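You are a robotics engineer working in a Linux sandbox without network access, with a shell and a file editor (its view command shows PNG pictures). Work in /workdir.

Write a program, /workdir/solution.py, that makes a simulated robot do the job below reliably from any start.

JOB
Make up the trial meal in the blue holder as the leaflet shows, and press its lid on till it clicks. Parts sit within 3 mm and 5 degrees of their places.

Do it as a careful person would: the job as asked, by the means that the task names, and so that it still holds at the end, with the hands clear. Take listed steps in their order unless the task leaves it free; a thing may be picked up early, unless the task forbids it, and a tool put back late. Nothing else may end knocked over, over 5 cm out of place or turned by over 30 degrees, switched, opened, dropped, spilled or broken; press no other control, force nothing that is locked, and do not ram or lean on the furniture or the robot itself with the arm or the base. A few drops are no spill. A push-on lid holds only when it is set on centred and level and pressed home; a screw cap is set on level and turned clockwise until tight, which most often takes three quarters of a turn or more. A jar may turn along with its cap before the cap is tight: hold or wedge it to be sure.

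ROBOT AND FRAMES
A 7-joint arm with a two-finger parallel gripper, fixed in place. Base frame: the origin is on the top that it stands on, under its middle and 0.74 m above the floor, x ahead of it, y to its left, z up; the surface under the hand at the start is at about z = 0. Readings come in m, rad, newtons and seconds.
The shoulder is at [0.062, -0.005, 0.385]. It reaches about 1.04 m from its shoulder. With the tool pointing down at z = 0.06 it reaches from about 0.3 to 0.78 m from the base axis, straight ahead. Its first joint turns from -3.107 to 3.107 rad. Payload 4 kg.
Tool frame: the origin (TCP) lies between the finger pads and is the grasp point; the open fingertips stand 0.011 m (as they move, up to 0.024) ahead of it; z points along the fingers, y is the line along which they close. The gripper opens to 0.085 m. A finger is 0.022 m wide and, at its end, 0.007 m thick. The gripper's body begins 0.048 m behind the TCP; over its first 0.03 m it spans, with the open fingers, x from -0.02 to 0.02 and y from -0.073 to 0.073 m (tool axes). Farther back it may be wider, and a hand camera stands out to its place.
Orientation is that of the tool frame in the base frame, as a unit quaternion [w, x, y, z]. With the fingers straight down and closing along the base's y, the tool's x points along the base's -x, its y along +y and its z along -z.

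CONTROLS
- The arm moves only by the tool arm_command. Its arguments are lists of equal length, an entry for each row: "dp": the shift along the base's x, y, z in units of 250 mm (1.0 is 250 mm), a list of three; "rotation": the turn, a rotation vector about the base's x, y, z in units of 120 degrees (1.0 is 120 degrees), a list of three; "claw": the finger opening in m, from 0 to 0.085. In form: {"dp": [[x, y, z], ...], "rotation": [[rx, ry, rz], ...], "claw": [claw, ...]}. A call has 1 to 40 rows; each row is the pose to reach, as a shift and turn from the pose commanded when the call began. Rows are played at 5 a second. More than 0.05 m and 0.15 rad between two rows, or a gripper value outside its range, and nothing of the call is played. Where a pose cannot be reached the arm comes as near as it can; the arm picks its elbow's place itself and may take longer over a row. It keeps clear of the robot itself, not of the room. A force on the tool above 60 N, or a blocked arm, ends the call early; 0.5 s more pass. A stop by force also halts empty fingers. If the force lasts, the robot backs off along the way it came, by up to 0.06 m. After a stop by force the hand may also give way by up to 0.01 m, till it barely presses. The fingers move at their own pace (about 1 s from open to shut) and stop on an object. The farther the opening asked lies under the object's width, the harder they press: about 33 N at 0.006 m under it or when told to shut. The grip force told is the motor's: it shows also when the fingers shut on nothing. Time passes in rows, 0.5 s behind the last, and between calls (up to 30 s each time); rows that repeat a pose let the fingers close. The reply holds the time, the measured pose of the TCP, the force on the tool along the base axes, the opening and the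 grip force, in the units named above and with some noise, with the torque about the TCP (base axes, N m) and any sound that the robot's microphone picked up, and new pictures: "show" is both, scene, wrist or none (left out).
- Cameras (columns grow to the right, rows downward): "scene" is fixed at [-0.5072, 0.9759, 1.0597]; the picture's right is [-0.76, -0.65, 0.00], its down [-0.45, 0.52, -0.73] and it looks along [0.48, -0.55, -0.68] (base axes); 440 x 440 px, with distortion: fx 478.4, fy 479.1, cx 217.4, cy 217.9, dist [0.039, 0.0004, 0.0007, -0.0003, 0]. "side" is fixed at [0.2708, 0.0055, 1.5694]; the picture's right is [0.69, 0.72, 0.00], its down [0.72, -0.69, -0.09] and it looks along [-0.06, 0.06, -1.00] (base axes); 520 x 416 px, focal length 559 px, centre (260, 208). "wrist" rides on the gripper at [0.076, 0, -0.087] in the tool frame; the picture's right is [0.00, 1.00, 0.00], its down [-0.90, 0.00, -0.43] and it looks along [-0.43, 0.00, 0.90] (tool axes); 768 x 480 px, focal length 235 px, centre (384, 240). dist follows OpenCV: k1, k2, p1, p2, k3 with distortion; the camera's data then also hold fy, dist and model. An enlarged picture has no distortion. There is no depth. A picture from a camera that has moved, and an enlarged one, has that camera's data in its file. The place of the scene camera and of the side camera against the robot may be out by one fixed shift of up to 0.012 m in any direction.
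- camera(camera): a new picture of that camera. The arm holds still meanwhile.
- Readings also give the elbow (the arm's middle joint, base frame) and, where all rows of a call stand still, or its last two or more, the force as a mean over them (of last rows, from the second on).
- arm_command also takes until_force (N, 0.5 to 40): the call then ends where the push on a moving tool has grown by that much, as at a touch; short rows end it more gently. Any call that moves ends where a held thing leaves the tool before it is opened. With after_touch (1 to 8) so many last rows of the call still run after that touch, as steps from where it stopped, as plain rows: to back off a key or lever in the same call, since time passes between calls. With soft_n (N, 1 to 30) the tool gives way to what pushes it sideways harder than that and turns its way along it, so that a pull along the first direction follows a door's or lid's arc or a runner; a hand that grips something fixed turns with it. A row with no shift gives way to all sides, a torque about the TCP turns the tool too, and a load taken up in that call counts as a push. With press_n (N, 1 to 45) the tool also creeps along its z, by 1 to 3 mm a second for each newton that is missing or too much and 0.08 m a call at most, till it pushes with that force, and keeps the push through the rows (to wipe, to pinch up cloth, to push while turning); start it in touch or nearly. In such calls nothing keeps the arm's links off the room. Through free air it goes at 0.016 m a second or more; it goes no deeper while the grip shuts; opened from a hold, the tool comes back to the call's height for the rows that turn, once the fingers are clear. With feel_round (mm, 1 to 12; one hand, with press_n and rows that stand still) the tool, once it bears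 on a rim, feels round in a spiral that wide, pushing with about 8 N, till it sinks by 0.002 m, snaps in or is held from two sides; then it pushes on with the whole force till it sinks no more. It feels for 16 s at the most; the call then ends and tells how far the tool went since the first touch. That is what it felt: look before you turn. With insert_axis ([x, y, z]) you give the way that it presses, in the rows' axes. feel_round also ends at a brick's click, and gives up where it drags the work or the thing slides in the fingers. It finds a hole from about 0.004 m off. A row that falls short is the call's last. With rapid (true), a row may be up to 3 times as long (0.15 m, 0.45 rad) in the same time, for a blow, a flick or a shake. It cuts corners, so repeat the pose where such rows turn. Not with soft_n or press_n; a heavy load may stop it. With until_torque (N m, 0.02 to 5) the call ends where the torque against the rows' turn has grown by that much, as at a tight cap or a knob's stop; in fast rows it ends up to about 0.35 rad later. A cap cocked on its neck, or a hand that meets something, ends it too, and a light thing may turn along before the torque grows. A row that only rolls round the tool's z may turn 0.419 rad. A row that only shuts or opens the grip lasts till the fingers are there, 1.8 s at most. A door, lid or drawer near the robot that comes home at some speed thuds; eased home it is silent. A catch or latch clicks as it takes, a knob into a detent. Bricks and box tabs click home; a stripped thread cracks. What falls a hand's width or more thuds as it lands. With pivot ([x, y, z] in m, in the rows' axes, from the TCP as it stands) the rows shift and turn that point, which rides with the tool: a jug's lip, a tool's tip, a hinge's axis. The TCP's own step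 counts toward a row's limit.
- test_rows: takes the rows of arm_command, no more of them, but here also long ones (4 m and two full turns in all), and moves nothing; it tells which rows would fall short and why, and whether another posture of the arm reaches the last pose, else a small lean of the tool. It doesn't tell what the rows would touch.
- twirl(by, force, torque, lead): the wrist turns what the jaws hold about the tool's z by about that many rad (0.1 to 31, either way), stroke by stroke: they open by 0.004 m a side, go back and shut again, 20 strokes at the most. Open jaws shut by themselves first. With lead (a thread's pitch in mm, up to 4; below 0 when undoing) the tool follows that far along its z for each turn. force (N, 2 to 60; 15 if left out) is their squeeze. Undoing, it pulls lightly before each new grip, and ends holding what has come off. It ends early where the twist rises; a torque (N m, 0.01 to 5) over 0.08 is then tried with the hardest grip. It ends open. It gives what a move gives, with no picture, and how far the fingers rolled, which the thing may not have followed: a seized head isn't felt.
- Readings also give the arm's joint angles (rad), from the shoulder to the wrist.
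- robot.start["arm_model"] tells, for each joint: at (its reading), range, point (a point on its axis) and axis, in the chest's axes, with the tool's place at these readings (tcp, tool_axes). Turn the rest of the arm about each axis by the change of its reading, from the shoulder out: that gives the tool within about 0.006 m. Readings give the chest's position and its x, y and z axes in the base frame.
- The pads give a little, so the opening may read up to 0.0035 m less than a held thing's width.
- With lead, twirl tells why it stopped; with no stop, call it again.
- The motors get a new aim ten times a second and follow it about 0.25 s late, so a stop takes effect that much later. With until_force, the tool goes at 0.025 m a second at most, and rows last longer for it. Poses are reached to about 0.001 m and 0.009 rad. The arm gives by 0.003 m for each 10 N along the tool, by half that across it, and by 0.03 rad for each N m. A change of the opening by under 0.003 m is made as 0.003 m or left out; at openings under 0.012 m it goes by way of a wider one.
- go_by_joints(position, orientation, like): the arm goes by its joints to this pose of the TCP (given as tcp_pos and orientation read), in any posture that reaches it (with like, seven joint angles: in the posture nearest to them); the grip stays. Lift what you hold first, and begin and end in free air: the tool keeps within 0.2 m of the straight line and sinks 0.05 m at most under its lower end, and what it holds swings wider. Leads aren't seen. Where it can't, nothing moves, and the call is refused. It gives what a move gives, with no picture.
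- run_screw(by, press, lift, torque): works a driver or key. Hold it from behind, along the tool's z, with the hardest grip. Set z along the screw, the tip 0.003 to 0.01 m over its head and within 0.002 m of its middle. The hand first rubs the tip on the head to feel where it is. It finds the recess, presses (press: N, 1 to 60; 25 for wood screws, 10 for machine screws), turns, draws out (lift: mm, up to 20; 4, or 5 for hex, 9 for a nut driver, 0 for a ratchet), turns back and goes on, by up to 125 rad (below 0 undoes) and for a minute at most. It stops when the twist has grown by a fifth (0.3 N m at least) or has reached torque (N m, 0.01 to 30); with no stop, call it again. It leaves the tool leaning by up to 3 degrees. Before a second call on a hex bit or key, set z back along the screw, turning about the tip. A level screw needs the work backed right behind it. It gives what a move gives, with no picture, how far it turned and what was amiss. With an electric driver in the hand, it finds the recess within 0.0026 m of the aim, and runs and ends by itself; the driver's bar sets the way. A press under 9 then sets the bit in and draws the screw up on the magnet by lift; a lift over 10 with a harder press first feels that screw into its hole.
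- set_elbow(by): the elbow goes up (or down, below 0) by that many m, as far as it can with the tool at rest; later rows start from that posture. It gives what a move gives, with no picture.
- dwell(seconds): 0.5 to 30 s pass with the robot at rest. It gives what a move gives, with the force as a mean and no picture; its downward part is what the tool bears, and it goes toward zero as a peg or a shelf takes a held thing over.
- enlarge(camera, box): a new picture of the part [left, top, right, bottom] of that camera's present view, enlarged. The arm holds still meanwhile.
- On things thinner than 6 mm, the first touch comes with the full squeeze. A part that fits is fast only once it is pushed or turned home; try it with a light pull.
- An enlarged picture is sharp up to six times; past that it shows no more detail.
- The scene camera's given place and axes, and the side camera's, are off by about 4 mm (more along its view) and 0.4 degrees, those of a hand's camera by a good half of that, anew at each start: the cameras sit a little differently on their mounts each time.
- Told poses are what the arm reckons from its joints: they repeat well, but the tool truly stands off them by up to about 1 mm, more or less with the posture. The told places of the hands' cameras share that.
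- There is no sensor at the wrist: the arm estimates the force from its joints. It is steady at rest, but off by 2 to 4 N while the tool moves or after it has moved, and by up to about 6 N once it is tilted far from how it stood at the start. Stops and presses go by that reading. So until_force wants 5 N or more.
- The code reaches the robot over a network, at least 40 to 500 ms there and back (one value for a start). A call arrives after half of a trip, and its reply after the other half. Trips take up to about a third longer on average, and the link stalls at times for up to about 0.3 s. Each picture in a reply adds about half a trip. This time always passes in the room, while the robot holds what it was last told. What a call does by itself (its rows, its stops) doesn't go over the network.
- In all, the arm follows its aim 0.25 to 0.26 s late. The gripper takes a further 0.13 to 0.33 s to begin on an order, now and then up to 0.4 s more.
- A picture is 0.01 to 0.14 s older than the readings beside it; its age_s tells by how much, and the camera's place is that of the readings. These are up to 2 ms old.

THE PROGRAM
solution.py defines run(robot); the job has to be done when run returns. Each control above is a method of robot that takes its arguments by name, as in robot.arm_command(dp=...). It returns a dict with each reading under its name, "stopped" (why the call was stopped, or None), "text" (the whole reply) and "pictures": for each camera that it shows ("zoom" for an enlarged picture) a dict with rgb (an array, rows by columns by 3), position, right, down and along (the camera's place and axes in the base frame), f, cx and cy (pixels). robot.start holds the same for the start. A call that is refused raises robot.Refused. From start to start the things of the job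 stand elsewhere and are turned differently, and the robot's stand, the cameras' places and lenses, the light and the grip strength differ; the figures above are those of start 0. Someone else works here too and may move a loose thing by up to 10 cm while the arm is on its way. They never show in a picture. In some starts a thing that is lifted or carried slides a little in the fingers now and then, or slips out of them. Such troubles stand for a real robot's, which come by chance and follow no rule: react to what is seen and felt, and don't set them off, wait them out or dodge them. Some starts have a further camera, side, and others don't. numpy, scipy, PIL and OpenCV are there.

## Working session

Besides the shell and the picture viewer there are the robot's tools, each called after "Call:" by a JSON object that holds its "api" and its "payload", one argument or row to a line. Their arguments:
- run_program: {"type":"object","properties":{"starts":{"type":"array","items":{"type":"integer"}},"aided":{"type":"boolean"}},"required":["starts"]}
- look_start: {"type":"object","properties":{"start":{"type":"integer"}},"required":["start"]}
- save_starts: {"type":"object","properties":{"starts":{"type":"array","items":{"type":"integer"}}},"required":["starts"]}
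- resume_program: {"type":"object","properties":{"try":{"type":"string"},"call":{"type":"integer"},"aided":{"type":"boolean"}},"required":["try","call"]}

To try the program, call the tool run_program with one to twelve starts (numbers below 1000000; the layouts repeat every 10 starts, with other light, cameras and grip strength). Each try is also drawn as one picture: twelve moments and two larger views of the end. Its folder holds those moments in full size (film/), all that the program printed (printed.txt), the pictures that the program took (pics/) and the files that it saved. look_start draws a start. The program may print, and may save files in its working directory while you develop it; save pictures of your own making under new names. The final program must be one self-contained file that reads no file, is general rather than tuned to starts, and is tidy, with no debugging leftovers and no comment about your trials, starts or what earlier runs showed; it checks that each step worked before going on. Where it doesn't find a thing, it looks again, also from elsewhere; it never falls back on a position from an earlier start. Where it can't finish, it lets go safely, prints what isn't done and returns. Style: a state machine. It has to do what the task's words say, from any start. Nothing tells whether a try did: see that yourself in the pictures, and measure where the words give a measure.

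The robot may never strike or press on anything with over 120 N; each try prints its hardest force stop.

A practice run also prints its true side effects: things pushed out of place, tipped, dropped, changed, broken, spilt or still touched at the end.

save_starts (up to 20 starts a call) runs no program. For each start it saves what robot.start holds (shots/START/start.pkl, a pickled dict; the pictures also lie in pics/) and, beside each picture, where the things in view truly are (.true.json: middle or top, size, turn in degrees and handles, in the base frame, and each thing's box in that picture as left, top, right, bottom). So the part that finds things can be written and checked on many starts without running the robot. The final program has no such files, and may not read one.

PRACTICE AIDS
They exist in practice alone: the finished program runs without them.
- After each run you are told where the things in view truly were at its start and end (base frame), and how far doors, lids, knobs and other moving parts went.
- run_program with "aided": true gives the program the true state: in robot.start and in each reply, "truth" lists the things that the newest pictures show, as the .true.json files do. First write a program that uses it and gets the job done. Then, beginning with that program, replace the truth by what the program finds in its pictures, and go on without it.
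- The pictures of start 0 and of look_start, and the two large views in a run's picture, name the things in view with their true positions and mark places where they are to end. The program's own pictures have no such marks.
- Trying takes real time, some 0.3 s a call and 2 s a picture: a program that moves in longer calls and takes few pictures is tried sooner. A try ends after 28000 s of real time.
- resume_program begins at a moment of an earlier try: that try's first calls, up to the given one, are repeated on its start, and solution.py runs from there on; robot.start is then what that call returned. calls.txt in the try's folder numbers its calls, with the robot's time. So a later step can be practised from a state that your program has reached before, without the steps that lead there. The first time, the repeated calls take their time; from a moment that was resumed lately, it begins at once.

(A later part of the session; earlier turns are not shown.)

```bash
cd /workdir; cat src/7_job.py
```

```text
# ------------------------------------------------------------------------------------ the job

CARRY_HEIGHT = 0.058    # of the underside of what is carried
HOVER_HEIGHT = 0.07     # of the empty fingertips between things
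TOLERANCE = 0.003
PUSH_BEYOND, RETAKE_BEYOND = 0.0015, 0.0026     # errors from which a piece is put right
SWEEP = ((60, -15), (25, -15), (-10, -15), (-45, -15), (-80, -15), (-120, -8),
         (-85, 3), (-35, 3), (15, 3), (50, 3), (80, -3))    # bearings and leans, in degrees
SECOND_LOOKS = (0.0, 0.05, -0.05)       # from where along the tray to look again when in doubt
MOST_STEPS, MOST_TROUBLES, MOST_SEARCHES, MOST_TRIES = 400, 20, 4, 5


class Job:
    """A state machine: each state is a method that returns the next one, or None at the end."""

    def __init__(self, robot):
        self.robot, self.arm, self.camera = robot, Arm(robot), Camera(robot.start)
        self.scene = Scene()
        self.seated = self.closed = False
        self.piece = self.slot = None       # the chosen piece, and where it belongs
        self.spot, self.direct = None, True     # where it is let go, and whether in the tray
        self.load = self.origin = None      # what the hand holds, and where a tray or lid lay
        self.missed = None      # where the tray or the lid last failed to show under the hand
        self.overview = None    # the latest view of the seated tray
        self.searches, self.doubts, self.tries = 0, 0, Counter()

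    # ---- moving and looking

    def way_to(self, goal):
        arm = self.arm
        if arm.at[2] > 0.17 and abs(arm.reading["joint angles"][2]) > 0.6:
            arm.straighten()
        return route(arm.pose, goal, self.balls(), self.scene.solids())

    def balls(self):
        balls = hand_balls(max(self.arm.opening, self.arm.claw))
        return balls if self.load is None else np.r_[balls, self.load.balls()]

    def move(self, goal, exact=False):
        rows = self.way_to(goal)
        if rows is None:
            raise Trouble("there is no free way for the hand")
        self.arm.follow(rows, exact)
        if self.load is not None and not self.arm.holds:
            raise Trouble("the hand has lost what it held")

    def descend(self, goal):
        """Go straight down to a pose, feeling for anything in the way."""
        if self.arm.touch(goal):
            raise Trouble("the fingers met something on their way down")

    def let_go(self, width):
        self.arm.grip(width)
        self.load = None
        self.arm.rise(max(0.012, HOVER_HEIGHT + tip(width) - self.arm.at[2]))

    def enlarged(self, box):
        reply = self.robot.enlarge(camera="wrist", box=[int(edge) for edge in box])
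        return View(reply["pictures"]["zoom"], self.camera)

    def picture(self, points):
        """An enlarged picture of the hand camera that holds these points."""
        pixels = camera_pixels(self.arm.pose, points)
        return self.enlarged([*pixels.min(0).clip(0, CAMERA_SIZE - 24),
                              *pixels.max(0).clip(24, CAMERA_SIZE)])

    def look(self, points, eye):
        """Bring the camera as near to eye as it gets with the points in sight; take a picture."""
        poses = self.scene.viewpoints(points, eye, self.arm.pose, self.balls())
        for pose in itertools.islice(poses, 5):
            rows = self.way_to(pose)
            if rows is not None:
                self.arm.follow(rows)
                return self.picture(points)
        raise Trouble("there is no place to look from")

    def sweep(self):
        """Pictures of the whole table from high above it."""
        views = []
        for bearing, lean in np.radians(SWEEP):
            eye = put((0.45, 0, 0.62), [SHOULDER[0], 0, 0, bearing])
            self.move(poses_with(CAMERA_AT, eye, [bearing], [lean])[0])
            views.append(self.enlarged([172, 0, 596, FINGER_ROW]))
        return views

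    def loose_on(self, plan, close):
        """The pieces that show on a plan, but for those in the seated tray."""
        return [piece for piece in recognise(find_pieces(plan, close), self.scene.loose)
                if not (self.seated and self.scene.in_holder(piece))]

    def refresh(self, views, centre, half):
        """Bring the list of loose food up to date round a place; returns what shows there."""
        scene = self.scene
        plan = Plan(views, np.r_[centre[:2], 0.024, 0], (half + 0.035,) * 2, 0.0015)
        seen = [piece for piece in self.loose_on(plan, close=True)
                if apart(piece.foot, centre) < half]
        others = [piece for piece in scene.loose if apart(piece.foot, centre) > half - 0.01
                  and all(apart(piece.foot, other.foot) > 0.02 for other in seen)]
        scene.loose = seen + others
        return seen

    def slide(self):
        """How far the piece in the fingers seems to have slid along the pads."""
        arm, food = self.arm, self.piece.food
        middle = arm.at + arm.axes @ self.load.foot + UP * food.height / 2
        view = self.picture(around(middle, food.radius + 0.016))

        def shape(values):
            return view.tcp + self.load.slid(*values).points() @ view.tool_axes.T

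        def between_pads(points):
            return np.abs((points - view.tcp) @ view.tool_axes[:, 1]) < 0.75 * food.radius

        values, fit = fit_body([view], shape, [0.0], stages_for(food), usable=between_pads,
                               prior=lambda values: values / 0.002)
        return values[0] * (fit > 0.4)

    # ---- states: getting to know the table

    def begin(self):
        """Find the holder and the leaflet behind it."""
        scene = self.scene
        self.arm.rise(0.42 - self.arm.at[2])
        views = self.sweep()
        self.camera.white = white_of(views)
        plan = Plan(views, np.array([0.25, 0, 0.018, 0]), (0.55, 0.7), 0.003)
        holder = find_slab(plan, plan.map("blue") > 0.06, HOLDER)
        if holder is None:
            raise Trouble("the holder is not in sight")
        holder[3] += np.pi * (local(SHOULDER, holder)[1] > 0)
        scene.leaflet = find_leaflet(views, holder)
        if scene.leaflet is None:
            raise Trouble("the leaflet is not in sight")
        close = self.calibrate(holder)
        self.take_stock(views, close=False)
        self.refresh(close, scene.holder[:3], 0.1)
        return self.decide

    def calibrate(self, holder):
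        """Find the holder exactly, and with it how the camera sits on the hand."""
        bearing, distance = polar(np.r_[holder, 0])[:2]
        views = []
        for roll in (1.5, -1.5, 0.0):
            self.move(unpolar([bearing, max(distance, 0.24), 0.2, roll, 0]))
            views.append(self.picture(put(HOLDER * [1.15, 1.2, 1], holder)))
        self.arm.grip(0.0)
        fingers = self.enlarged([320, 220, 448, 300])
        self.arm.grip(OPEN)
        holder, fit = fit_holder(views, fingers, holder)
        if fit < 0.5:
            self.camera.error = np.zeros(6)
            raise Trouble("the holder does not show clearly")
        self.scene.holder = holder
        return views

    def take_stock(self, views, close):
        """Map the table from the views; returns the state to go on with."""
        scene = self.scene
        scene.table, plan = (Plan(views, raised(scene.holder, z), WORK_AREA, 0.0025, scene.blinds())
                             for z in (0.005, 0.024))
        scene.mats, scene.lid = find_mats(scene.table), find_lid(scene.table)
        scene.loose = self.loose_on(plan, close)
        if not self.seated:
            scene.tray = find_slab(plan, plan.map("dark") > 0.72, TRAY)
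        return self.inspect if self.seated else self.decide

    def survey(self):
        """Look over the whole table again."""
        return self.take_stock(self.sweep(), close=False)

    def search(self):
        """Look over the table from close by, patch by patch."""
        views = []
        for column, u in enumerate(np.linspace(-0.54, 0.54, 7)):
            for v in np.array([-0.36, -0.18, 0, 0.18, 0.36])[::1 - column % 2 * 2]:
                centre = put((u, v, 0.012), self.scene.holder)
                with suppress(Trouble):
                    if apart(centre, SHOULDER) > 0.12:
                        views.append(self.look(around(centre, 0.11), centre + UP * 0.28))
        return self.take_stock(views, close=True) if views else self.survey

    def seek(self, name):
        """The state that looks for a missing thing, by turns from afar and from close by."""
        self.searches += 1
        print(f"looking for the {name}")
        if self.searches > MOST_SEARCHES:
            return self.finish
        return self.survey if self.searches % 2 else self.search

    def decide(self):
        """Choose the next step, in the leaflet's order."""
        scene = self.scene
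        self.piece = self.slot = None
        if not self.seated:
            self.piece = next(filter(scene.in_holder, scene.loose), None)
            return self.fetch_food if self.piece else self.fetch_tray
        for food in RECIPE:
            filling = sorted(enumerate(scene.filling(food)), key=lambda item: item[1][1] is None)
            for number, (self.slot, self.piece) in filling:
                step = self.put_right(number) if self.piece else self.choose_piece(food)
                if step:
                    self.tries[food, number] += 1
                    return step
        self.piece = self.slot = None
        return self.fetch_lid

    def choose_piece(self, food):
        """Pieces that are awkward to reach go first, while the tray leaves the hand most room."""
        stock = [piece for piece in self.scene.loose if piece.may_be(food)]
        if not stock:
            return self.seek(food.name)

        def merit(piece):
            awkward = abs(apart(piece.foot, SHOULDER) - 0.45)
            plain = (piece.food is food) + 100 * min(piece.score, DOUBTFUL)
            return plain + awkward - piece.failures

        self.piece = max(stock, key=merit)
        self.piece.food = food
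        return self.fetch_food

    def put_right(self, number):
        """The state that mends the place of the chosen piece in the tray, if one is called for."""
        scene, piece = self.scene, self.piece
        error = apart(piece.foot, self.slot)
        if error < PUSH_BEYOND or self.tries[piece.food, number] > MOST_TRIES:
            return None
        if scene.lies_flat(piece) and scene.shove(piece, self.slot):
            return self.nudge
        if error > RETAKE_BEYOND:
            with suppress(Trouble):
                self.plan_grasp()
                return self.fetch_food
        return None

    # ---- states: the tray

    def still_there(self, flat, place):
        """Whether the tray or the lid, just under the hand, shows at its place."""
        def past_fingers(points):
            return camera_pixels(self.arm.pose, points)[..., 1] < FINGER_ROW

        return rim_shows(self.picture(put(flat.body * 1.15, place)), flat, place, past_fingers)

    def take_flat(self, flat, place, goals):
        """Take the tray or the lid, and note what the hand holds."""
        arm = self.arm
        grasp = self.scene.grasp_flat(flat, place, goals)
        if grasp is None:
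            raise Trouble(f"there is no room for the fingers at the {flat.name}")
        arm.grip(flat.width + 0.024)
        self.move(raised(grasp, HOVER_HEIGHT - 0.012), exact=True)
        found_again = self.missed is not None and apart(self.missed, place) < TOLERANCE
        if not found_again and not self.still_there(flat, place):
            self.missed = place
            raise Trouble(f"the {flat.name} does not show where it was")
        self.descend(grasp)
        if abs(arm.grip(0.0) - flat.width) > 0.003:
            raise Trouble(f"the fingers did not shut on the {flat.name}")
        self.load, self.origin, self.searches = Load.taken(flat.body, place, arm.measured), place, 0

    def lower_flat(self, goal):
        """Lower the tray or the lid onto its goal; returns by how much the hand stopped short."""
        arm, home = self.arm, self.load.pose_for(goal)
        self.move(raised(home, 0.042))
        arm.follow(arm.line(raised(home, 0.026)), exact=True)
        arm.touch(raised(home, -0.005))
        return arm.tcp[2] - home[2]

    def fetch_tray(self):
        scene = self.scene
        if scene.tray is None:
            return self.seek("tray")
        view = self.look(put(TRAY * [1.2, 1.3, 1], scene.tray), scene.tray[:3] + UP * 0.27)
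        tray, fit = fit_flat([view], FLAT_TRAY, scene.tray, (0.015, 0.006, 0.002))
        if fit < 0.7:
            return self.seek("tray")
        scene.tray = tray_way_round([view], tray)
        self.take_flat(FLAT_TRAY, scene.tray, [raised(scene.holder, HOLDER_FLOOR)])
        scene.tray = None
        self.arm.rise(0.05)
        return self.seat_tray

    def seat_tray(self):
        goal = raised(self.scene.holder, HOLDER_FLOOR)
        for _ in range(3):
            if self.lower_flat(goal) < 0.0105:
                self.let_go(0.02)
                self.scene.tray, self.seated = goal, True
                return self.inspect
            self.arm.rise(0.03)
        raise Trouble("the tray does not go into the holder")

    def inspect(self):
        """Look at the tray in the holder and at what lies in it."""
        scene = self.scene
        eye = put((SECOND_LOOKS[self.doubts], 0, 0.27), scene.tray)
        view = self.look(put(TRAY * [1.2, 1.3, 1], scene.tray), eye)
        tray, fit = fit_flat([view], FLAT_TRAY, scene.tray, (0.005, 0.002))
        if fit < 0.5 or apart(tray, scene.holder) > 0.004:
            self.seated = bool(scene.inside)
            raise Trouble("the tray does not sit in the holder")
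        scene.inside = recognise(find_contents([view], tray), scene.inside)
        for piece in scene.inside:
            stages = [(piece.food.signal.replace("grain", "light"), 0.005), ("colour", 0.0025)]
            found = fit_piece([view], piece.food, piece.foot, tray[2] + TRAY_FLOOR, stages)
            piece.foot, piece.score = found.foot, found.score
        scene.tray, self.overview = tray, view
        return self.decide

    # ---- states: the food

    def plan_grasp(self):
        """Choose where the piece is to be let go, and how to take it for that."""
        scene, piece = self.scene, self.piece
        for leans in (LEANS, STEEP_LEANS):
            self.direct = self.slot is not None and not np.any(piece.tilt) and leans is LEANS
            self.spot = (scene.landing(piece, self.slot) if self.direct
                         else scene.free_spot(piece.food.radius, piece))
            grasp = scene.grasp(piece, self.spot, self.arm.pose, leans)
            if grasp is not None:
                return grasp
        raise Trouble(f"there is no room for the fingers at a {piece.food.name}")

    def measure(self, views):
        """Find from two views what the chosen piece is, and just how it lies."""
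        piece = self.piece
        if not shows(views[-1], piece):
            raise Trouble(f"a {piece.food.name} is not where it was")
        if piece.food.signal == "red" and not piece.sure:
            piece.food = red_food(views, piece.foot)
        free = fit_piece(views, piece.food, piece.foot)
        floor = HOLDER_FLOOR + TRAY_FLOOR * self.seated
        levels = [floor] if self.scene.in_holder(free) else [0, MAT_TOP]
        level = min(levels, key=lambda z: abs(z - free.foot[2]))
        found = fit_piece(views, piece.food, free.foot, level)
        askew = free if piece.food is MEATBALL else fit_tilted(views, piece.food, free.foot)
        if askew.score > found.score + 0.15 or abs(level - free.foot[2]) > 0.005:
            found = askew if np.hypot(*askew.tilt) > 0.15 else free
        if found.score < 0.4:
            raise Trouble(f"a {piece.food.name} does not show clearly")
        piece.foot, piece.tilt, piece.sure = found.foot, found.tilt, True

    def fetch_food(self):
        """Look at the chosen piece from two places, and take it."""
        arm, scene, piece, food = self.arm, self.scene, self.piece, self.piece.food
        first, known = self.overview, piece in scene.inside and scene.lies_flat(piece)
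        if piece in scene.loose:
            first = self.look(around(piece.middle, 0.045), piece.foot + UP * 0.2)
            seen = [near for near in self.refresh([first], piece.foot, 0.06) if near.may_be(food)]
            if not seen:
                missed = piece.score > DOUBTFUL and self.seated
                return self.seek(food.name) if missed else self.decide
            piece = self.piece = min(seen, key=lambda other: apart(other.foot, piece.foot))
            piece.food, piece.foot = food, fit_piece([first], food, piece.foot, 0.005).foot
        grasp, arm.claw = self.plan_grasp()
        for _ in range(3):
            hover = raised(grasp, max(0.04, HOVER_HEIGHT + tip(arm.claw) - grasp[2]))
            self.move(hover)
            if not known:
                self.measure([first, self.picture(around(piece.middle, food.radius + 0.012))])
            if piece.food is not food:
                return self.decide
            grasp, arm.claw = self.plan_grasp()
            if np.abs(wrap(grasp[3:] - hover[3:])).max() < 0.3:
                break
        self.move(raised(grasp, food.height + 0.005 if piece in scene.loose else 0.035), exact=True)
        self.descend(grasp)
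        arm.grip(food.squeeze)
        if not arm.holds:
            raise Trouble(f"the fingers did not shut on a {food.name}")
        for pieces in (scene.loose, scene.inside):
            pieces[:] = [other for other in pieces if other is not piece]
        body = body_of(food, np.zeros(3), piece.tilt)
        self.load, self.searches = Load.taken(body, np.r_[piece.foot, 0], arm.measured), 0
        self.load.foot[1] = 0       # the fingers have centred it
        arm.rise(max(0.02, CARRY_HEIGHT - piece.foot[2]))
        return self.place_food if self.direct else self.put_aside

    def carry_food(self, spot):
        """Bring the piece over a spot; returns the pose at which to let it go, and its cost."""
        release, cost = self.scene.release(self.piece, self.load, spot)
        if not np.isfinite(cost):
            raise Trouble("there is no room to let go")
        foot = release[:3] + hand_axes(release) @ self.load.foot
        self.move(raised(release, max(0.012, CARRY_HEIGHT - foot[2])), exact=True)
        return release

    def place_food(self):
        """Put the piece into the tray; one that has slid in the fingers is first taken anew."""
        arm, scene, food = self.arm, self.scene, self.piece.food
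        if not scene.has_room(Piece(food, self.spot), self.spot, 0.005):
            raise Trouble("its place in the tray is taken")
        release = self.carry_food(self.spot)
        slide = self.slide()
        if abs(slide) > 0.0022:
            return self.put_aside
        self.load = self.load.slid(slide / 2)
        release[:3] -= hand_axes(release)[:, 0] * slide / 2
        arm.touch(release)
        self.let_go(2 * food.radius + LET_GO)
        scene.inside.append(Piece(food, self.spot, sure=True))
        return self.inspect

    def put_aside(self):
        """Set down on the table whatever the hand holds."""
        arm, scene, piece = self.arm, self.scene, self.piece
        if piece is None:
            home = self.load.pose_for(self.origin)
            self.move(raised(home, 0.05))
            arm.touch(raised(home, -0.005))
            self.let_go(0.045)
            return self.survey
        spot = scene.free_spot(piece.food.radius)
        arm.touch(self.carry_food(spot))
        self.let_go(2 * piece.food.radius + 0.012)
        scene.loose.append(Piece(piece.food, spot, sure=True))
        return self.inspect if self.seated else self.decide

    def nudge(self):
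        """Shift the chosen piece to its slot without lifting it."""
        arm = self.arm
        first, last, away, width = self.scene.shove(self.piece, self.slot)
        arm.grip(width)
        self.move(raised(first, HOVER_HEIGHT + tip(width) - first[2]))
        arm.follow(arm.line(raised(first, 0.028)), exact=True)
        self.descend(raised(first, 0.004))
        arm.play(raised(first, [0.002, 0.001, 0, 0]))
        arm.touch(last, 8.0, 0.0015)
        self.piece.foot = self.slot
        arm.play(raised(away, [0, 0, 0.001, 0.003, 0.008]))
        self.let_go(width)
        return self.inspect

    # ---- states: the lid

    def fetch_lid(self):
        scene = self.scene
        if not all(scene.lies_flat(piece) for piece in scene.inside):
            self.doubts += 1
            return self.inspect if self.doubts < len(SECOND_LOOKS) else self.finish
        if scene.lid is None:
            return self.seek("lid")
        points = put(LID_RIM * [1.2, 1.3, 1], scene.lid)
        views = [self.look(points, put((u, 0, 0.27), scene.lid)) for u in (0.06, -0.06)]
        lid, fit = fit_flat(views, FLAT_LID, scene.lid, (0.012, 0.006))
        if fit < 0.5:
            return self.seek("lid")
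        scene.lid = lid
        goals = [raised(scene.tray, LID_SEAT) + [0, 0, 0, yaw] for yaw in (0, np.pi)]
        self.take_flat(FLAT_LID, lid, goals)
        scene.lid = None
        self.arm.rise(0.06)
        return self.press_lid

    def press_lid(self):
        arm, scene = self.arm, self.scene
        goals = [raised(scene.tray, LID_SEAT) + [0, 0, 0, yaw] for yaw in (0, np.pi)]
        goal = min(goals, key=lambda goal: strain(self.load.pose_for(goal))
                   + 9 * ~reachable(self.load.pose_for(goal)))
        for force in (20, 25, 30):
            if self.lower_flat(goal) < 0.018:
                arm.touch(raised(arm.pose, -0.015), force, 0.002)
            if not arm.clicked:     # it bears on the rim: feel round for where it sinks
                arm.play([arm.pose] * 10, press_n=force, feel_round=4, insert_axis=[0, 0, -1])
                arm.take_measured()
            if arm.clicked:
                self.let_go(0.045)
                scene.lid = goal
                return self.check_lid
            arm.rise(0.03)
        raise Trouble("the lid does not click")

    def check_lid(self):
        """See that the lid, with the hand off it, sits squarely on the tray."""
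        scene = self.scene
        view = self.look(put(LID_RIM * [1.2, 1.3, 1], scene.lid), scene.lid[:3] + UP * 0.25)
        lid, fit = fit_flat([view], FLAT_LID, scene.lid, (0.006, 0.004))
        self.closed = fit > 0.4 and apart(lid, scene.tray) < TOLERANCE
        return self.finish

    # ---- states: trouble, and the end

    def recover(self):
        """Get the hand clear and empty, and look at the table anew."""
        arm = self.arm
        if self.load is not None and arm.holds:
            arm.play(arm.line(raised(arm.pose, 0.02)))
            return self.put_aside
        if self.piece:
            self.piece.failures += 1
        if self.load is not None or arm.holds:
            arm.grip(min(arm.opening + 0.009, OPEN))
        self.load = None
        arm.play(arm.line(raised(arm.pose, max(0.01, 0.12 - arm.at[2]))))
        return self.begin if self.scene.holder is None else self.survey

    def finish(self):
        """Let go of anything held, and tell what is not done."""
        arm = self.arm
        if self.load is not None and arm.holds:
            with suppress(Trouble):
                arm.touch(raised(arm.pose, 0.015 - arm.at[2]))
            arm.grip(min(arm.opening + 0.01, OPEN))
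        arm.play(arm.line(raised(arm.pose, max(0.0, 0.16 - arm.at[2]))))
        self.report()

    def report(self):
        undone = [] if self.seated else ["the tray is not in the holder, nor any food in it"]
        for food in RECIPE if self.seated else ():
            for slot, piece in self.scene.filling(food):
                if piece is None:
                    undone.append(f"a {food.name} is missing")
                elif apart(piece.foot, slot) > TOLERANCE:
                    undone.append(f"a {food.name} lies {1000 * apart(piece.foot, slot):.1f} mm off")
        if not self.closed:
            undone.append("the lid is not on")
        print(f"Not done: {'; '.join(undone)}." if undone else "The meal is made up and closed.")


def run(robot):
    job = Job(robot)
    state, troubles, steps = job.begin, 0, 0
    while state is not None:
        steps += 1
        if troubles >= MOST_TROUBLES or steps > MOST_STEPS:
            state = job.finish
        try:
            state = state()
        except (Trouble, robot.Refused) as trouble:
            print(f"{state.__name__}: {trouble}")
            if state == job.finish:
                return job.report()
            state, troubles = job.recover, troubles + 1
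```

```bash
cd /workdir; cat src/3_vision.py src/4_find.py
```

```text
# ------------------------------------------------------------------------------------- vision

CAMERA_AT = np.array([0.0757, 0.0, -0.087])
CAMERA_AXES = np.array([[0, 1, 0], [-0.9027, 0, -0.4302], [-0.4302, 0, 0.9027]])
CAMERA_FOCAL, CAMERA_SIZE = 235.2, np.array([768, 480])
FINGERTIPS = np.array([0.0096, 0.0, 0.0237])    # front edge of the shut fingers, in tool axes
FINGER_ROW = 265    # the fingers show only below this row of the hand camera's picture


class Camera:
    """What is known of the hand camera: its error of mounting and its colour cast."""

    def __init__(self, start):
        told = np.array(start["pictures"]["wrist"]["position"])
        self.shift = told - start["tcp_pos"] - rotation_of(start) @ CAMERA_AT
        self.error = np.zeros(6)
        self.white = np.ones(3, np.float32)


class View:
    """A picture of the hand camera, with the means to go between it and the room."""

    def __init__(self, picture, camera):
        self.camera, self.rgb = camera, np.asarray(picture["rgb"], np.uint8)
        self.focal, self.centre = picture["f"], np.array([picture["cx"], picture["cy"]])
        self.told_axes = Rotation.from_matrix(
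            [picture["right"], picture["down"], picture["along"]]).as_matrix()
        self.told_eye = np.array(picture["position"]) - camera.shift
        self.tool_axes = self.told_axes.T @ CAMERA_AXES
        self.tcp = self.told_eye - self.tool_axes @ CAMERA_AT

    @property
    def eye(self):
        return self.told_eye + self.camera.error[:3] @ self.told_axes

    @property
    def axes(self):
        return Rotation.from_rotvec(self.camera.error[3:]).as_matrix() @ self.told_axes

    def pixels(self, points):
        ahead = (points - self.eye) @ self.axes.T
        return self.centre + self.focal * ahead[..., :2] / ahead[..., 2:].clip(1e-3)

    @lru_cache(maxsize=8)
    def signal(self, name):
        """A picture in which one kind of surface is high, whatever the light."""
        white = self.camera.white
        balanced = np.minimum(self.rgb / white, 250 / white.max())
        r, g, b = cv2.split(cv2.GaussianBlur(balanced, (0, 0), 0.8))
        total, most = r + g + b + 30, np.maximum(np.maximum(r, g), b)
        return {
            "red": lambda: ((r - np.maximum(g, b)) - (g - b).clip(0) / 4).clip(0) / total,
            "green": lambda: (g - np.maximum(r, b)).clip(0) / total.clip(250),
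            "blue": lambda: np.minimum(b - g, 2 * (g - r)).clip(0) / total,
            "cream": lambda: 3 * ((np.minimum(r, g) - b) / total).clip(-0.01, 0.03),
            "tint": lambda: (3 * most + 30) / total - 1,
            "light": lambda: np.log(np.minimum(np.minimum(r, g), b) + 20),
            "line": lambda: np.log(total),
            "grain": lambda: grain_of(np.log(total + 30)),
            "colour": lambda: np.log(cv2.merge([r, g, b]) + 20),
            "dark": lambda: 1 - (most + 2 * (b - r - 8).clip(0)).clip(45, 255) / 255,
        }[name]()

    def read(self, name, pixels):
        """A signal at these pixels; NaN outside the picture."""
        at = (pixels - 0.5).clip(-9, 9999).astype(np.float32).reshape(-1, pixels.shape[-2], 2)
        values = cv2.remap(self.signal(name), at, None, cv2.INTER_LINEAR,
                           borderMode=cv2.BORDER_CONSTANT, borderValue=(np.nan,) * 3)
        return values.reshape(pixels.shape[:-1] + values.shape[2:])

    def sample(self, name, points):
        return self.read(name, self.pixels(points))


class Outline:
    """The edge points found in a view near the silhouette of a convex body."""

    def __init__(self, view, body, signal, reach, usable=None):
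        self.view = view
        self.scale = view.focal / ((body.mean(0) - view.eye) @ view.axes[2])
        seen = view.pixels(body)
        hull = cv2.convexHull(seen.astype(np.float32), returnPoints=False)[:, 0]
        lengths = np.linalg.norm(seen[np.roll(hull, -1)] - seen[hull], axis=1)
        stations = (np.arange(120) + 0.5) / 120 * lengths.sum()
        side = np.searchsorted(lengths.cumsum(), stations)
        share = 1 - (lengths.cumsum()[side] - stations) / lengths[side]
        self.first, self.second = hull[side], np.roll(hull, -1)[side]
        points = body[self.first] + share[:, None] * (body[self.second] - body[self.first])
        along, outward = self.directions(seen)

        steps = np.linspace(-reach, reach, 49) * self.scale
        band = np.linspace(-0.5, 0.5, 5) * min(lengths.sum() / 120, 0.005 * self.scale)
        comb = (view.pixels(points)[:, None, None] + band[:, None, None] * along[:, None, None]
                + steps[:, None] * outward[:, None, None])
        profile = np.atleast_3d(view.read(signal, comb).mean(1))
        keep = np.isfinite(profile).all((1, 2)) & (True if usable is None else usable(points))
        millimetre = 0.001 * self.scale / (steps[1] - steps[0])
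        fall = -ndimage.gaussian_filter1d(np.nan_to_num(profile), max(1.0, 0.4 * millimetre),
                                          axis=1, order=1, mode="nearest")
        fall = (np.abs(fall) if signal == "colour" else fall).sum(2)
        if signal == "line":    # clear plastic shows as a band that may be light or dark
            fall = ndimage.gaussian_filter1d(np.sqrt(np.abs(fall)), 2 * millimetre, mode="constant")
        rows, peak = np.arange(len(fall)), fall.argmax(1).clip(1, len(steps) - 2)
        before, at, after = (fall[rows, peak + k] for k in (-1, 0, 1))
        fine = (0.5 * (before - after) / np.minimum(before - 2 * at + after, -1e-9)).clip(-1, 1)
        found = comb[rows, 2, peak] + (fine * (steps[1] - steps[0]))[:, None] * outward
        self.sought = keep.sum()
        keep &= at > 0.2 * np.median(at[keep] if keep.any() else at).clip(1e-5)
        self.found, self.first, self.second = found[keep], self.first[keep], self.second[keep]

    def directions(self, seen):
        along = seen[self.second] - seen[self.first]
        along /= np.linalg.norm(along, axis=1, keepdims=True) + 1e-9
        return along, np.stack([along[:, 1], -along[:, 0]], 1)

    def misfit(self, body):
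        """How far outside the body's silhouette each edge point lies."""
        seen = self.view.pixels(body)
        return ((self.found - seen[self.first]) * self.directions(seen)[1]).sum(1) / self.scale


def fit_body(views, shape, guess, stages, rough=0.0005, prior=None, usable=None):
    """Fit the parameters of shape(parameters) to its silhouettes in the views.

    Each stage seeks the edges anew, in a signal and within a reach.  prior(parameters) may give
    further misfits, in standard deviations.  Returns the parameters and, for the worst view, the
    share of the silhouette that lies on edges.
    """
    values = np.array(guess, float)

    def misfits(trial):
        body = shape(trial)
        return np.concatenate([outline.misfit(body) / rough for outline in outlines]
                              + [prior(trial) if prior else [], (trial - guess) / 0.02])

    for signal, reach in stages:
        outlines = [Outline(view, shape(values), signal, reach, usable) for view in views]
        count = sum(len(outline.found) for outline in outlines)
        if count < 15:
            return values, 0.0
        for tolerance in np.geomspace(max(1.0, reach / rough), 1.0, 6):
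            now = misfits(values)
            slopes = np.array([misfits(values + step) - now
                               for step in np.eye(len(values)) * 1e-5]).T / 1e-5
            weights = np.ones(len(now))
            weights[:count] = 1 / (1 + (now[:count] / (2 * tolerance)) ** 2)
            values = values - np.linalg.lstsq(slopes * weights[:, None], now * weights)[0]
    body = shape(values)
    return values, min((np.abs(outline.misfit(body)) < 2.5 * rough).sum() / max(outline.sought, 15)
                       for outline in outlines)


class Plan:
    """Views laid on one level grid, as a map of a part of the table."""

    def __init__(self, views, place, half, cell, blinds=()):
        u, v = (np.arange(-h, h + cell / 2, cell) for h in half)
        self.points = put(np.stack(np.broadcast_arrays(u, v[:, None], 0.0), -1), place)
        self.views, self.place, self.half, self.cell = views, place, np.array(half), cell
        self.pixels = []
        for view in views:
            pixels = view.pixels(self.points).astype(np.float32)
            for blind in blinds:
                shadow = self.cells(view.eye + (blind - view.eye) * (
                    (view.eye[2] - place[2]) / (view.eye[2] - blind[:, 2:]).clip(0.02)))
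                mask = np.zeros(pixels.shape[:2], np.uint8)
                cv2.fillConvexPoly(mask, cv2.convexHull(shadow.astype(np.int32)), 1)
                pixels[mask > 0] = -9
            self.pixels.append(pixels)

    def cells(self, points):
        return (local(points, self.place)[..., :2] + self.half) / self.cell

    def layers(self, name):
        return np.array([view.read(name, pixels) for view, pixels in zip(self.views, self.pixels)])

    def map(self, name):
        return median(self.layers(name))

    def rectangle(self, mask):
        """Middle, sides and turn in degrees of the least rectangle round the cells of a mask."""
        return cv2.minAreaRect(self.points[mask][:, :2].astype(np.float32))

    def spots(self, layer, radius):
        """How much a disc at each cell stands over nearly all of its surroundings."""
        size = radius / self.cell
        smooth = ndimage.uniform_filter(np.nan_to_num(layer), max(1, round(size / 3)))
        smooth[np.isnan(layer)] = np.nan

        def round_about(distance, count):
            shifts = rings((distance, 0), count=count)
            return np.sort([cv2.warpAffine(smooth, np.array([[1, 0, x], [0, 1, y]]),
                                           smooth.shape[::-1], flags=cv2.INTER_NEAREST,
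                                           borderValue=np.nan) for x, y, _ in shifts], axis=0)

        inside, outside = round_about(0.6 * size, 8), round_about(1.55 * size, 12)
        return inside[1:].mean(0) * 0.5 + inside[1] * 0.5 - outside[8]


def grain_of(picture):
    """High where a picture is covered with thin dark lines, as rice is from close by."""
    lines = cv2.morphologyEx(picture, cv2.MORPH_BLACKHAT, np.ones((5, 5)))
    lines = cv2.GaussianBlur(lines.clip(0, 0.06), (0, 0), 2).clip(0.006, 0.022)
    for operation, size in ((cv2.MORPH_CLOSE, 15), (cv2.MORPH_OPEN, 21)):
        lines = cv2.morphologyEx(lines, operation,
                                 cv2.getStructuringElement(cv2.MORPH_ELLIPSE, (size, size)))
    return 8 * (lines - 0.006)


def median(layers):
    """Median over the first axis that passes over NaN, and is NaN where all are."""
    ordered, count = np.sort(layers, axis=0), np.isfinite(layers).sum(0, keepdims=True)
    middle = [np.take_along_axis(ordered, k.clip(0), 0)[0] for k in ((count - 1) // 2, count // 2)]
    return (middle[0] + middle[1]) / 2


def rotation_of(reading):
    return Rotation.from_quat(np.roll(reading["orientation"], -1)).as_matrix()


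# ------------------------------------------------------------------------------ finding things

def white_of(views):
    """The camera's colour cast, from the nearly grey surfaces in the views."""
    rgb = np.concatenate([view.rgb[::6, ::6].reshape(-1, 3) for view in views])
    rgb = rgb[(rgb.min(1) > 50) & (rgb.max(1) < 235) & (rgb.min(1) > 0.7 * rgb.max(1))]
    return np.median(rgb / rgb.mean(1, keepdims=True), axis=0).astype(np.float32)


def find_slab(plan, mask, body):
    """Place of the patch of the mask that is most like the body seen from above, or None."""
    mask = cv2.morphologyEx(mask.astype(np.uint8), cv2.MORPH_OPEN, np.ones((3, 3)))
    count, labels, stats, _ = cv2.connectedComponentsWithStats(mask)
    size, best = 2 * body[:, :2].max(0), (0.07, None)
    for label in range(1, count):
        if stats[label, cv2.CC_STAT_AREA] * plan.cell ** 2 > 0.4 * size.prod():
            (x, y), (a, b), degrees = plan.rectangle(labels == label)
            miss = np.abs([max(a, b), min(a, b)] - size).sum()
            if miss < best[0]:
                best = (miss, np.array([x, y, 0, np.radians(degrees + 90 * (b > a))]))
    return best[1]


def fit_flat(views, flat, place, reaches):
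    """Refine x, y and yaw of a level thing; returns its place and how well it fits."""
    def place_at(values):
        return np.array([values[0], values[1], place[2], values[2] * 10])

    values, fit = fit_body(views, lambda trial: put(flat.body, place_at(trial)),
                           [place[0], place[1], place[3] / 10],
                           [(flat.signal, reach) for reach in reaches], flat.rough)
    return place_at(values), fit


def rim_shows(view, flat, place, usable):
    """Whether an edge runs along each side of a flat thing's rim, as far as it is in sight."""
    rim = flat.body[-4:]
    for a, b in zip(rim, np.roll(rim, 1, 0)):
        across = np.outer(np.linspace(-0.008, 0.008, 33), np.cross(b - a, UP) / apart(a, b))
        points = put(np.linspace(a, b, 44)[2:-2, None] + across, place)
        profiles = np.where(usable(points), view.sample("line", points), np.nan)
        profiles = profiles.reshape(8, 5, -1).mean(1)
        fine = profiles - ndimage.gaussian_filter1d(profiles, 3, mode="nearest")
        contrasts = np.ptp(fine[:, 6:-6], axis=1)
        if (contrasts < 0.025).sum() > 0.6 * np.isfinite(contrasts).sum():
            return False
    return True


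def find_fingertips(view):
    """The pixel at which the slit between the shut fingers meets their front edge."""
    picture = cv2.GaussianBlur(np.log(view.rgb + 20.0), (0, 0), 1.5)
    x, y = view.pixels(view.tcp + view.tool_axes @ FINGERTIPS).astype(int)
    pad = int(0.04 * view.focal)
    slit = np.median(picture[y + 2 * pad:y + 3 * pad, x - 2 * pad:x + 2 * pad].sum(2), axis=0)
    x += ndimage.gaussian_filter1d(slit, pad / 8, order=2, mode="nearest").argmax() - 2 * pad
    steps = np.abs(np.diff(picture[y - 2 * pad:y + 2 * pad, x - pad:x + pad], axis=0)).sum(2)
    return np.array([x + 0.5, y + np.percentile(steps, 25, axis=1).argmax() - 2 * pad + 1])


def fit_holder(views, fingers, place):
    """The holder's place and how well it fits; sets the camera's error of mounting with it."""
    camera, seen = fingers.camera, find_fingertips(fingers)

    def shape(values):
        camera.error = values[3:] * [1, 1, 1, 2, 2, 2]
        return put(HOLDER, [values[0], values[1], 0, values[2] * 10])

    def prior(values):
        tips = fingers.pixels(fingers.tcp + fingers.tool_axes @ FINGERTIPS)
        return np.r_[values[3:] / 0.0025, 3 * (tips - seen)]

    values, fit = fit_body(views, shape, np.r_[place[:2], place[3] / 10, np.zeros(6)],
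                           [("blue", reach) for reach in (0.018, 0.008, 0.003, 0.002)], prior=prior)
    return np.array([values[0], values[1], 0, values[2] * 10]), fit


def leaflet_face(place, margin=0.0):
    """Corners of the leaflet's board, whose place is the middle of its lower edge."""
    slope = np.array([0, np.sin(LEAFLET_LEAN), np.cos(LEAFLET_LEAN)])
    side = np.array([LEAFLET_WIDTH / 2 + margin, 0, 0])
    return put([i * side + k * slope for i in (-1, 1)
                for k in (-margin, LEAFLET_LENGTH + margin)], place)


def find_leaflet(views, holder):
    """Place of the leaning board behind the holder, from its print seen in stereo, or None."""
    plan = Plan(views, np.r_[put((0, 0.33, 0.13), holder), holder[3]], (0.45, 0.3), 0.0012)
    sift, marks = cv2.SIFT_create(), []
    for view, layer in zip(views, plan.layers("line")):
        grey = np.nan_to_num(np.exp(layer) / 3.2).astype(np.uint8)
        keys, looks = sift.detectAndCompute(grey, None)
        if len(keys) > 1:
            columns, rows = np.round([key.pt for key in keys]).astype(int).T
            marks.append((view.eye, plan.points[rows, columns] - view.eye, looks))
    cloud = [np.empty((0, 3))]
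    for (eye_a, rays_a, looks_a), (eye_b, rays_b, looks_b) in itertools.combinations(marks, 2):
        pairs = [(m.queryIdx, m.trainIdx) for m, n in cv2.BFMatcher().knnMatch(looks_a, looks_b, 2)
                 if m.distance < 0.85 * n.distance]
        if pairs:
            a, b = rays_a[np.array(pairs)[:, 0]], rays_b[np.array(pairs)[:, 1]]
            normal = np.cross(a, b)
            square = (normal ** 2).sum(1) + 1e-12
            met = eye_a + a * ((np.cross(eye_b - eye_a, b) * normal).sum(1) / square)[:, None]
            gap = np.abs(normal @ (eye_b - eye_a)) / np.sqrt(square)
            cloud.append(met[(gap < 0.004) & (met[:, 2] > 0.02) & (met[:, 2] < 0.28)])
    cloud, support, place = np.concatenate(cloud), 11, None
    for yaw in holder[3] + np.radians(np.arange(-45, 46)):
        u, v, z = (cloud @ turn(yaw)).T
        v = v - z * np.tan(LEAFLET_LEAN)
        counts = np.diff(np.searchsorted(np.sort(v), v[:, None] + [-0.005, 0.005]))[:, 0]
        if counts.max(initial=0) > support:
            on_board = np.abs(v - v[counts.argmax()]) < 0.005
            support = on_board.sum()
            middle = np.percentile(u[on_board], [6, 94]).mean()
            place = np.r_[turn(yaw) @ [middle, np.median(v[on_board]), 0], yaw]
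    if place is None:
        return None
    # The board's side edges lie where its white falls off to the table on both sides.
    offsets = np.arange(-0.12, 0.12, 0.002)
    heights = np.linspace(0.01, 0.12, 12)[:, None] * [0, np.tan(LEAFLET_LEAN), 1]

    def strip(u):
        points = put(heights + (offsets + u)[:, None, None] * [1, 0, 0], place)
        return np.array([view.sample("light", points) for view in views])

    steps = [median(np.moveaxis(strip(side * (LEAFLET_WIDTH / 2 - 0.004))
                                - strip(side * (LEAFLET_WIDTH / 2 + 0.004)), 1, -1
                                ).reshape(-1, len(offsets))) for side in (-1, 1)]
    match = ndimage.gaussian_filter1d(np.nan_to_num(steps).clip(-0.2, 0.2).sum(0), 1)
    return np.r_[put((offsets[match.argmax()], 0, 0), place), place[3]]


def tray_way_round(views, place):
    """The tray's place with its yaw turned so that the dividers lie where they show."""
    def edges(yaw):
        total = 0.0
        for (u0, u1), (v0, v1) in DIVIDERS[1:]:
            lengthwise = u1 - u0 > v1 - v0
            along = np.linspace(-0.035, 0.035, 30)[:, None, None] * [lengthwise, not lengthwise, 0]
            across = np.linspace(-0.004, 0.004, 17)[:, None] * [not lengthwise, lengthwise, 0]
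            points = put(along + across + [(u0 + u1) / 2, (v0 + v1) / 2, DIVIDER_TOP - 0.001],
                         np.r_[place[:3], yaw])
            for view in views:
                total += np.nansum(np.abs(median(np.diff(view.sample("line", points)))))
        return total

    return np.r_[place[:3], max(place[3], wrap(place[3] + np.pi), key=edges)]


def plain_table(plan):
    return (plan.map("tint") < 0.15) & (plan.map("dark") < 0.8)


def find_lid(plan):
    """Place of the faint rectangle of the lid's rim on the plain parts of a plan, or None."""
    layers, plain = plan.layers("line"), plain_table(plan)
    half, best = (LID[:, :2].max(0) - 0.001) / plan.cell, (0.0, None)
    slopes = [np.gradient(layers, axis=axis) for axis in (2, 1)]
    tensor = np.dstack([np.nan_to_num(median(a * b / (slopes[0] ** 2 + slopes[1] ** 2 + 2e-4)))
                        for a, b in itertools.combinations_with_replacement(slopes, 2)])
    tensor = cv2.GaussianBlur(tensor, (0, 0), 0.002 / plan.cell)
    side = int(np.hypot(*plain.shape))
    stack = np.float32(np.dstack([tensor[..., 0] - tensor[..., 2], 2 * tensor[..., 1], plain]))
    for yaw in np.radians(np.arange(0, 180, 2.0)):
        back = np.c_[turn(yaw)[:2, :2], plan.half / plan.cell - turn(yaw)[:2, :2].sum(1) * side / 2]
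        turned = cv2.warpAffine(stack, back, (side, side), flags=cv2.WARP_INVERSE_MAP + 1)
        cos, sin = np.float32([np.cos(2 * yaw), np.sin(2 * yaw)])
        crosswise = turned[..., 0] * cos + turned[..., 1] * sin
        length, width = (1.9 * half).astype(int)
        ends, sides = cv2.blur(crosswise, (1, width)), cv2.blur(-crosswise, (length, 1))
        four = ([np.roll(ends, round(k * half[0]), 1) for k in (-1, 1)]
                + [np.roll(sides, round(k * half[1]), 0) for k in (-1, 1)])
        score = np.prod(np.clip(four, 0.003, None), axis=0) ** 0.25
        score *= cv2.blur(turned[..., 2], (length, width)) > 0.8
        row, column = np.unravel_index(score.argmax(), score.shape)
        if score.max() > best[0]:
            x, y, _ = put(np.r_[back @ [column, row, 1] * plan.cell - plan.half, 0], plan.place)
            best = (score.max(), np.array([x, y, 0, plan.place[3] + yaw]))
    return best[1]


def find_mats(plan):
    """The strongly coloured boards that parts lie on, as obstacles."""
    coloured = (plan.map("tint") > 0.25) & ~(plan.map("blue") > 0.06)
    coloured = cv2.morphologyEx(coloured.astype(np.uint8), cv2.MORPH_CLOSE, np.ones((3, 3)))
    wider_than_food = np.ones((round(0.04 / plan.cell),) * 2)
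    count, labels = cv2.connectedComponents(
        cv2.morphologyEx(coloured, cv2.MORPH_OPEN, wider_than_food))
    mats = []
    for label in range(1, count):
        (x, y), (a, b), degrees = plan.rectangle(labels == label)
        if 0.09 < min(a, b) and max(a, b) < 0.32:
            mats.append(Solid((x, y, 0), (a / 2, b / 2, MAT_TOP + 0.001),
                              turn(np.radians(degrees)), 0.003))
    return mats


def peaks_of(plan, scores, least):
    """Pieces at the peaks of each food's map of scores, the plainest first."""
    peaks, pieces = [], []
    for food, score in scores.items():
        score = cv2.GaussianBlur(np.nan_to_num(score), (0, 0), 0.002 / plan.cell)
        highest = ndimage.maximum_filter(score, round(food.radius / plan.cell))
        peaks += [Piece(food, plan.points[row, column] * [1, 1, 0], score[row, column])
                  for row, column in np.argwhere((score == highest) & (score > least))]
    for peak in sorted(peaks, key=lambda peak: -peak.score):
        if all(apart(peak.foot, other.foot) > 0.7 * (peak.food.radius + other.food.radius)
               for other in pieces):
            pieces.append(peak)
            top = peak.foot + UP * plan.place[2]
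            if peak.food is MEATBALL and redness(plan.views, top) > 0.345:
                peak.food = GRAVY
    return pieces


def redness(views, point):
    """How strong the colour round a point is; gravy's is stronger than meat's."""
    ring = rings((0.004, 0), (0.008, 0), (0.011, 0), count=12) + point
    r, g, b = np.concatenate([np.exp(view.sample("colour", ring)) - 20 for view in views]).T
    return np.nanpercentile(np.r_[(r - b) / (r + g + b + 1), 0], 90)


def find_pieces(plan, close):
    """The portions of food that lie on the table.  From afar, rice shows only as a pale spot."""
    scores = {food: plan.spots(plan.map(food.signal), food.radius)
              for food in (MEATBALL, PEAS) + (RICE,) * close}
    pieces = peaks_of(plan, scores, 0.03)
    if not close:
        pale = peaks_of(plan, {RICE: plan.spots(plan.map("cream"), 0.9 * RICE.radius)}, 0.015)
        pieces += [hint for hint in pale if all(apart(hint.foot, p.foot) > 0.03 for p in pieces)]
    return pieces


def find_contents(views, tray):
    """The portions of food that lie in the tray, close as they may be to one another."""
    plan = Plan(views, raised(tray, 0.022), np.add(TRAY_INSIDE, 0.012), 0.001)
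    dark, red = plan.map("dark"), plan.map("red") > 0.06
    green = ndimage.binary_fill_holes((plan.map("green") > 0.02) & (dark < 0.81))
    pale = (dark < np.where(plan.map("grain") > 0.03, 0.7, 0.42)) & ~red & ~green
    scores = {}
    for food, mask in ((MEATBALL, red), (PEAS, green), (RICE, pale)):
        size = round(2 * food.radius / plan.cell) | 1
        disc = cv2.getStructuringElement(cv2.MORPH_ELLIPSE, (size, size))
        scores[food] = cv2.filter2D(mask / disc.sum(), -1, disc * 1.0,
                                    borderType=cv2.BORDER_CONSTANT)
    return [piece for piece in peaks_of(plan, scores, 0.65)
            if (np.abs(local(piece.foot, tray)[:2]) < TRAY_INSIDE).all()]


def recognise(pieces, known):
    """The pieces, with what is known of those that lay in the same places before."""
    for piece, old in itertools.product(pieces, known):
        if apart(old.foot, piece.foot) < 0.012 and old.food.signal == piece.food.signal:
            piece.food, piece.sure, piece.failures = old.food, old.sure, old.failures
    return pieces


def shows(view, piece):
    """Whether the colour or the grain of a piece shows where it should lie."""
    food = piece.food
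    points = rings((0.35 * food.radius, 0), (0.7 * food.radius, 0), count=16)
    values = view.sample(food.signal, points + piece.foot + UP * 0.7 * food.height)
    return (values > 0.06).mean() > 0.3


def body_of(food, foot, tilt=(0, 0)):
    middle = UP * food.height / 2
    return Rotation.from_rotvec([*tilt, 0]).apply(food.body - middle) + middle + foot


def stages_for(food):
    return [(food.signal, 0.009), (food.signal, 0.004), ("colour", 0.002)]


def fit_piece(views, food, foot, level=None, stages=None):
    """An upright portion fitted to its silhouettes, on the given level or else at any height."""
    fixed = [] if level is None else [level]
    values, fit = fit_body(views, lambda free: food.body + np.r_[free, fixed],
                           foot[:3 - len(fixed)], stages or stages_for(food))
    return Piece(food, np.r_[values, fixed], fit)


def fit_tilted(views, food, foot):
    """The best fit of a portion that lies askew, as on the edge of a mat."""
    pieces = []
    for tilt in rings((0.4, 0), count=6)[:, :2] / 50:
        values, fit = fit_body(views, lambda free: body_of(food, free[:3], free[3:] * 50),
                               np.r_[foot, tilt], stages_for(food),
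                               prior=lambda free: (free[3:] - tilt) / 0.004)
        pieces.append(Piece(food, values[:3], fit, tuple(values[3:] * 50)))
    return max(pieces, key=lambda piece: piece.score)


def red_food(views, foot):
    """Whether a red portion has the shape and colour of a meatball or of a gravy pellet."""
    ball, pellet = fit_piece(views, MEATBALL, foot), fit_tilted(views, GRAVY, foot)
    brown = 3 * (0.36 - redness(views, ball.middle))
    return MEATBALL if ball.score + brown > pellet.score - 0.06 else GRAVY
```

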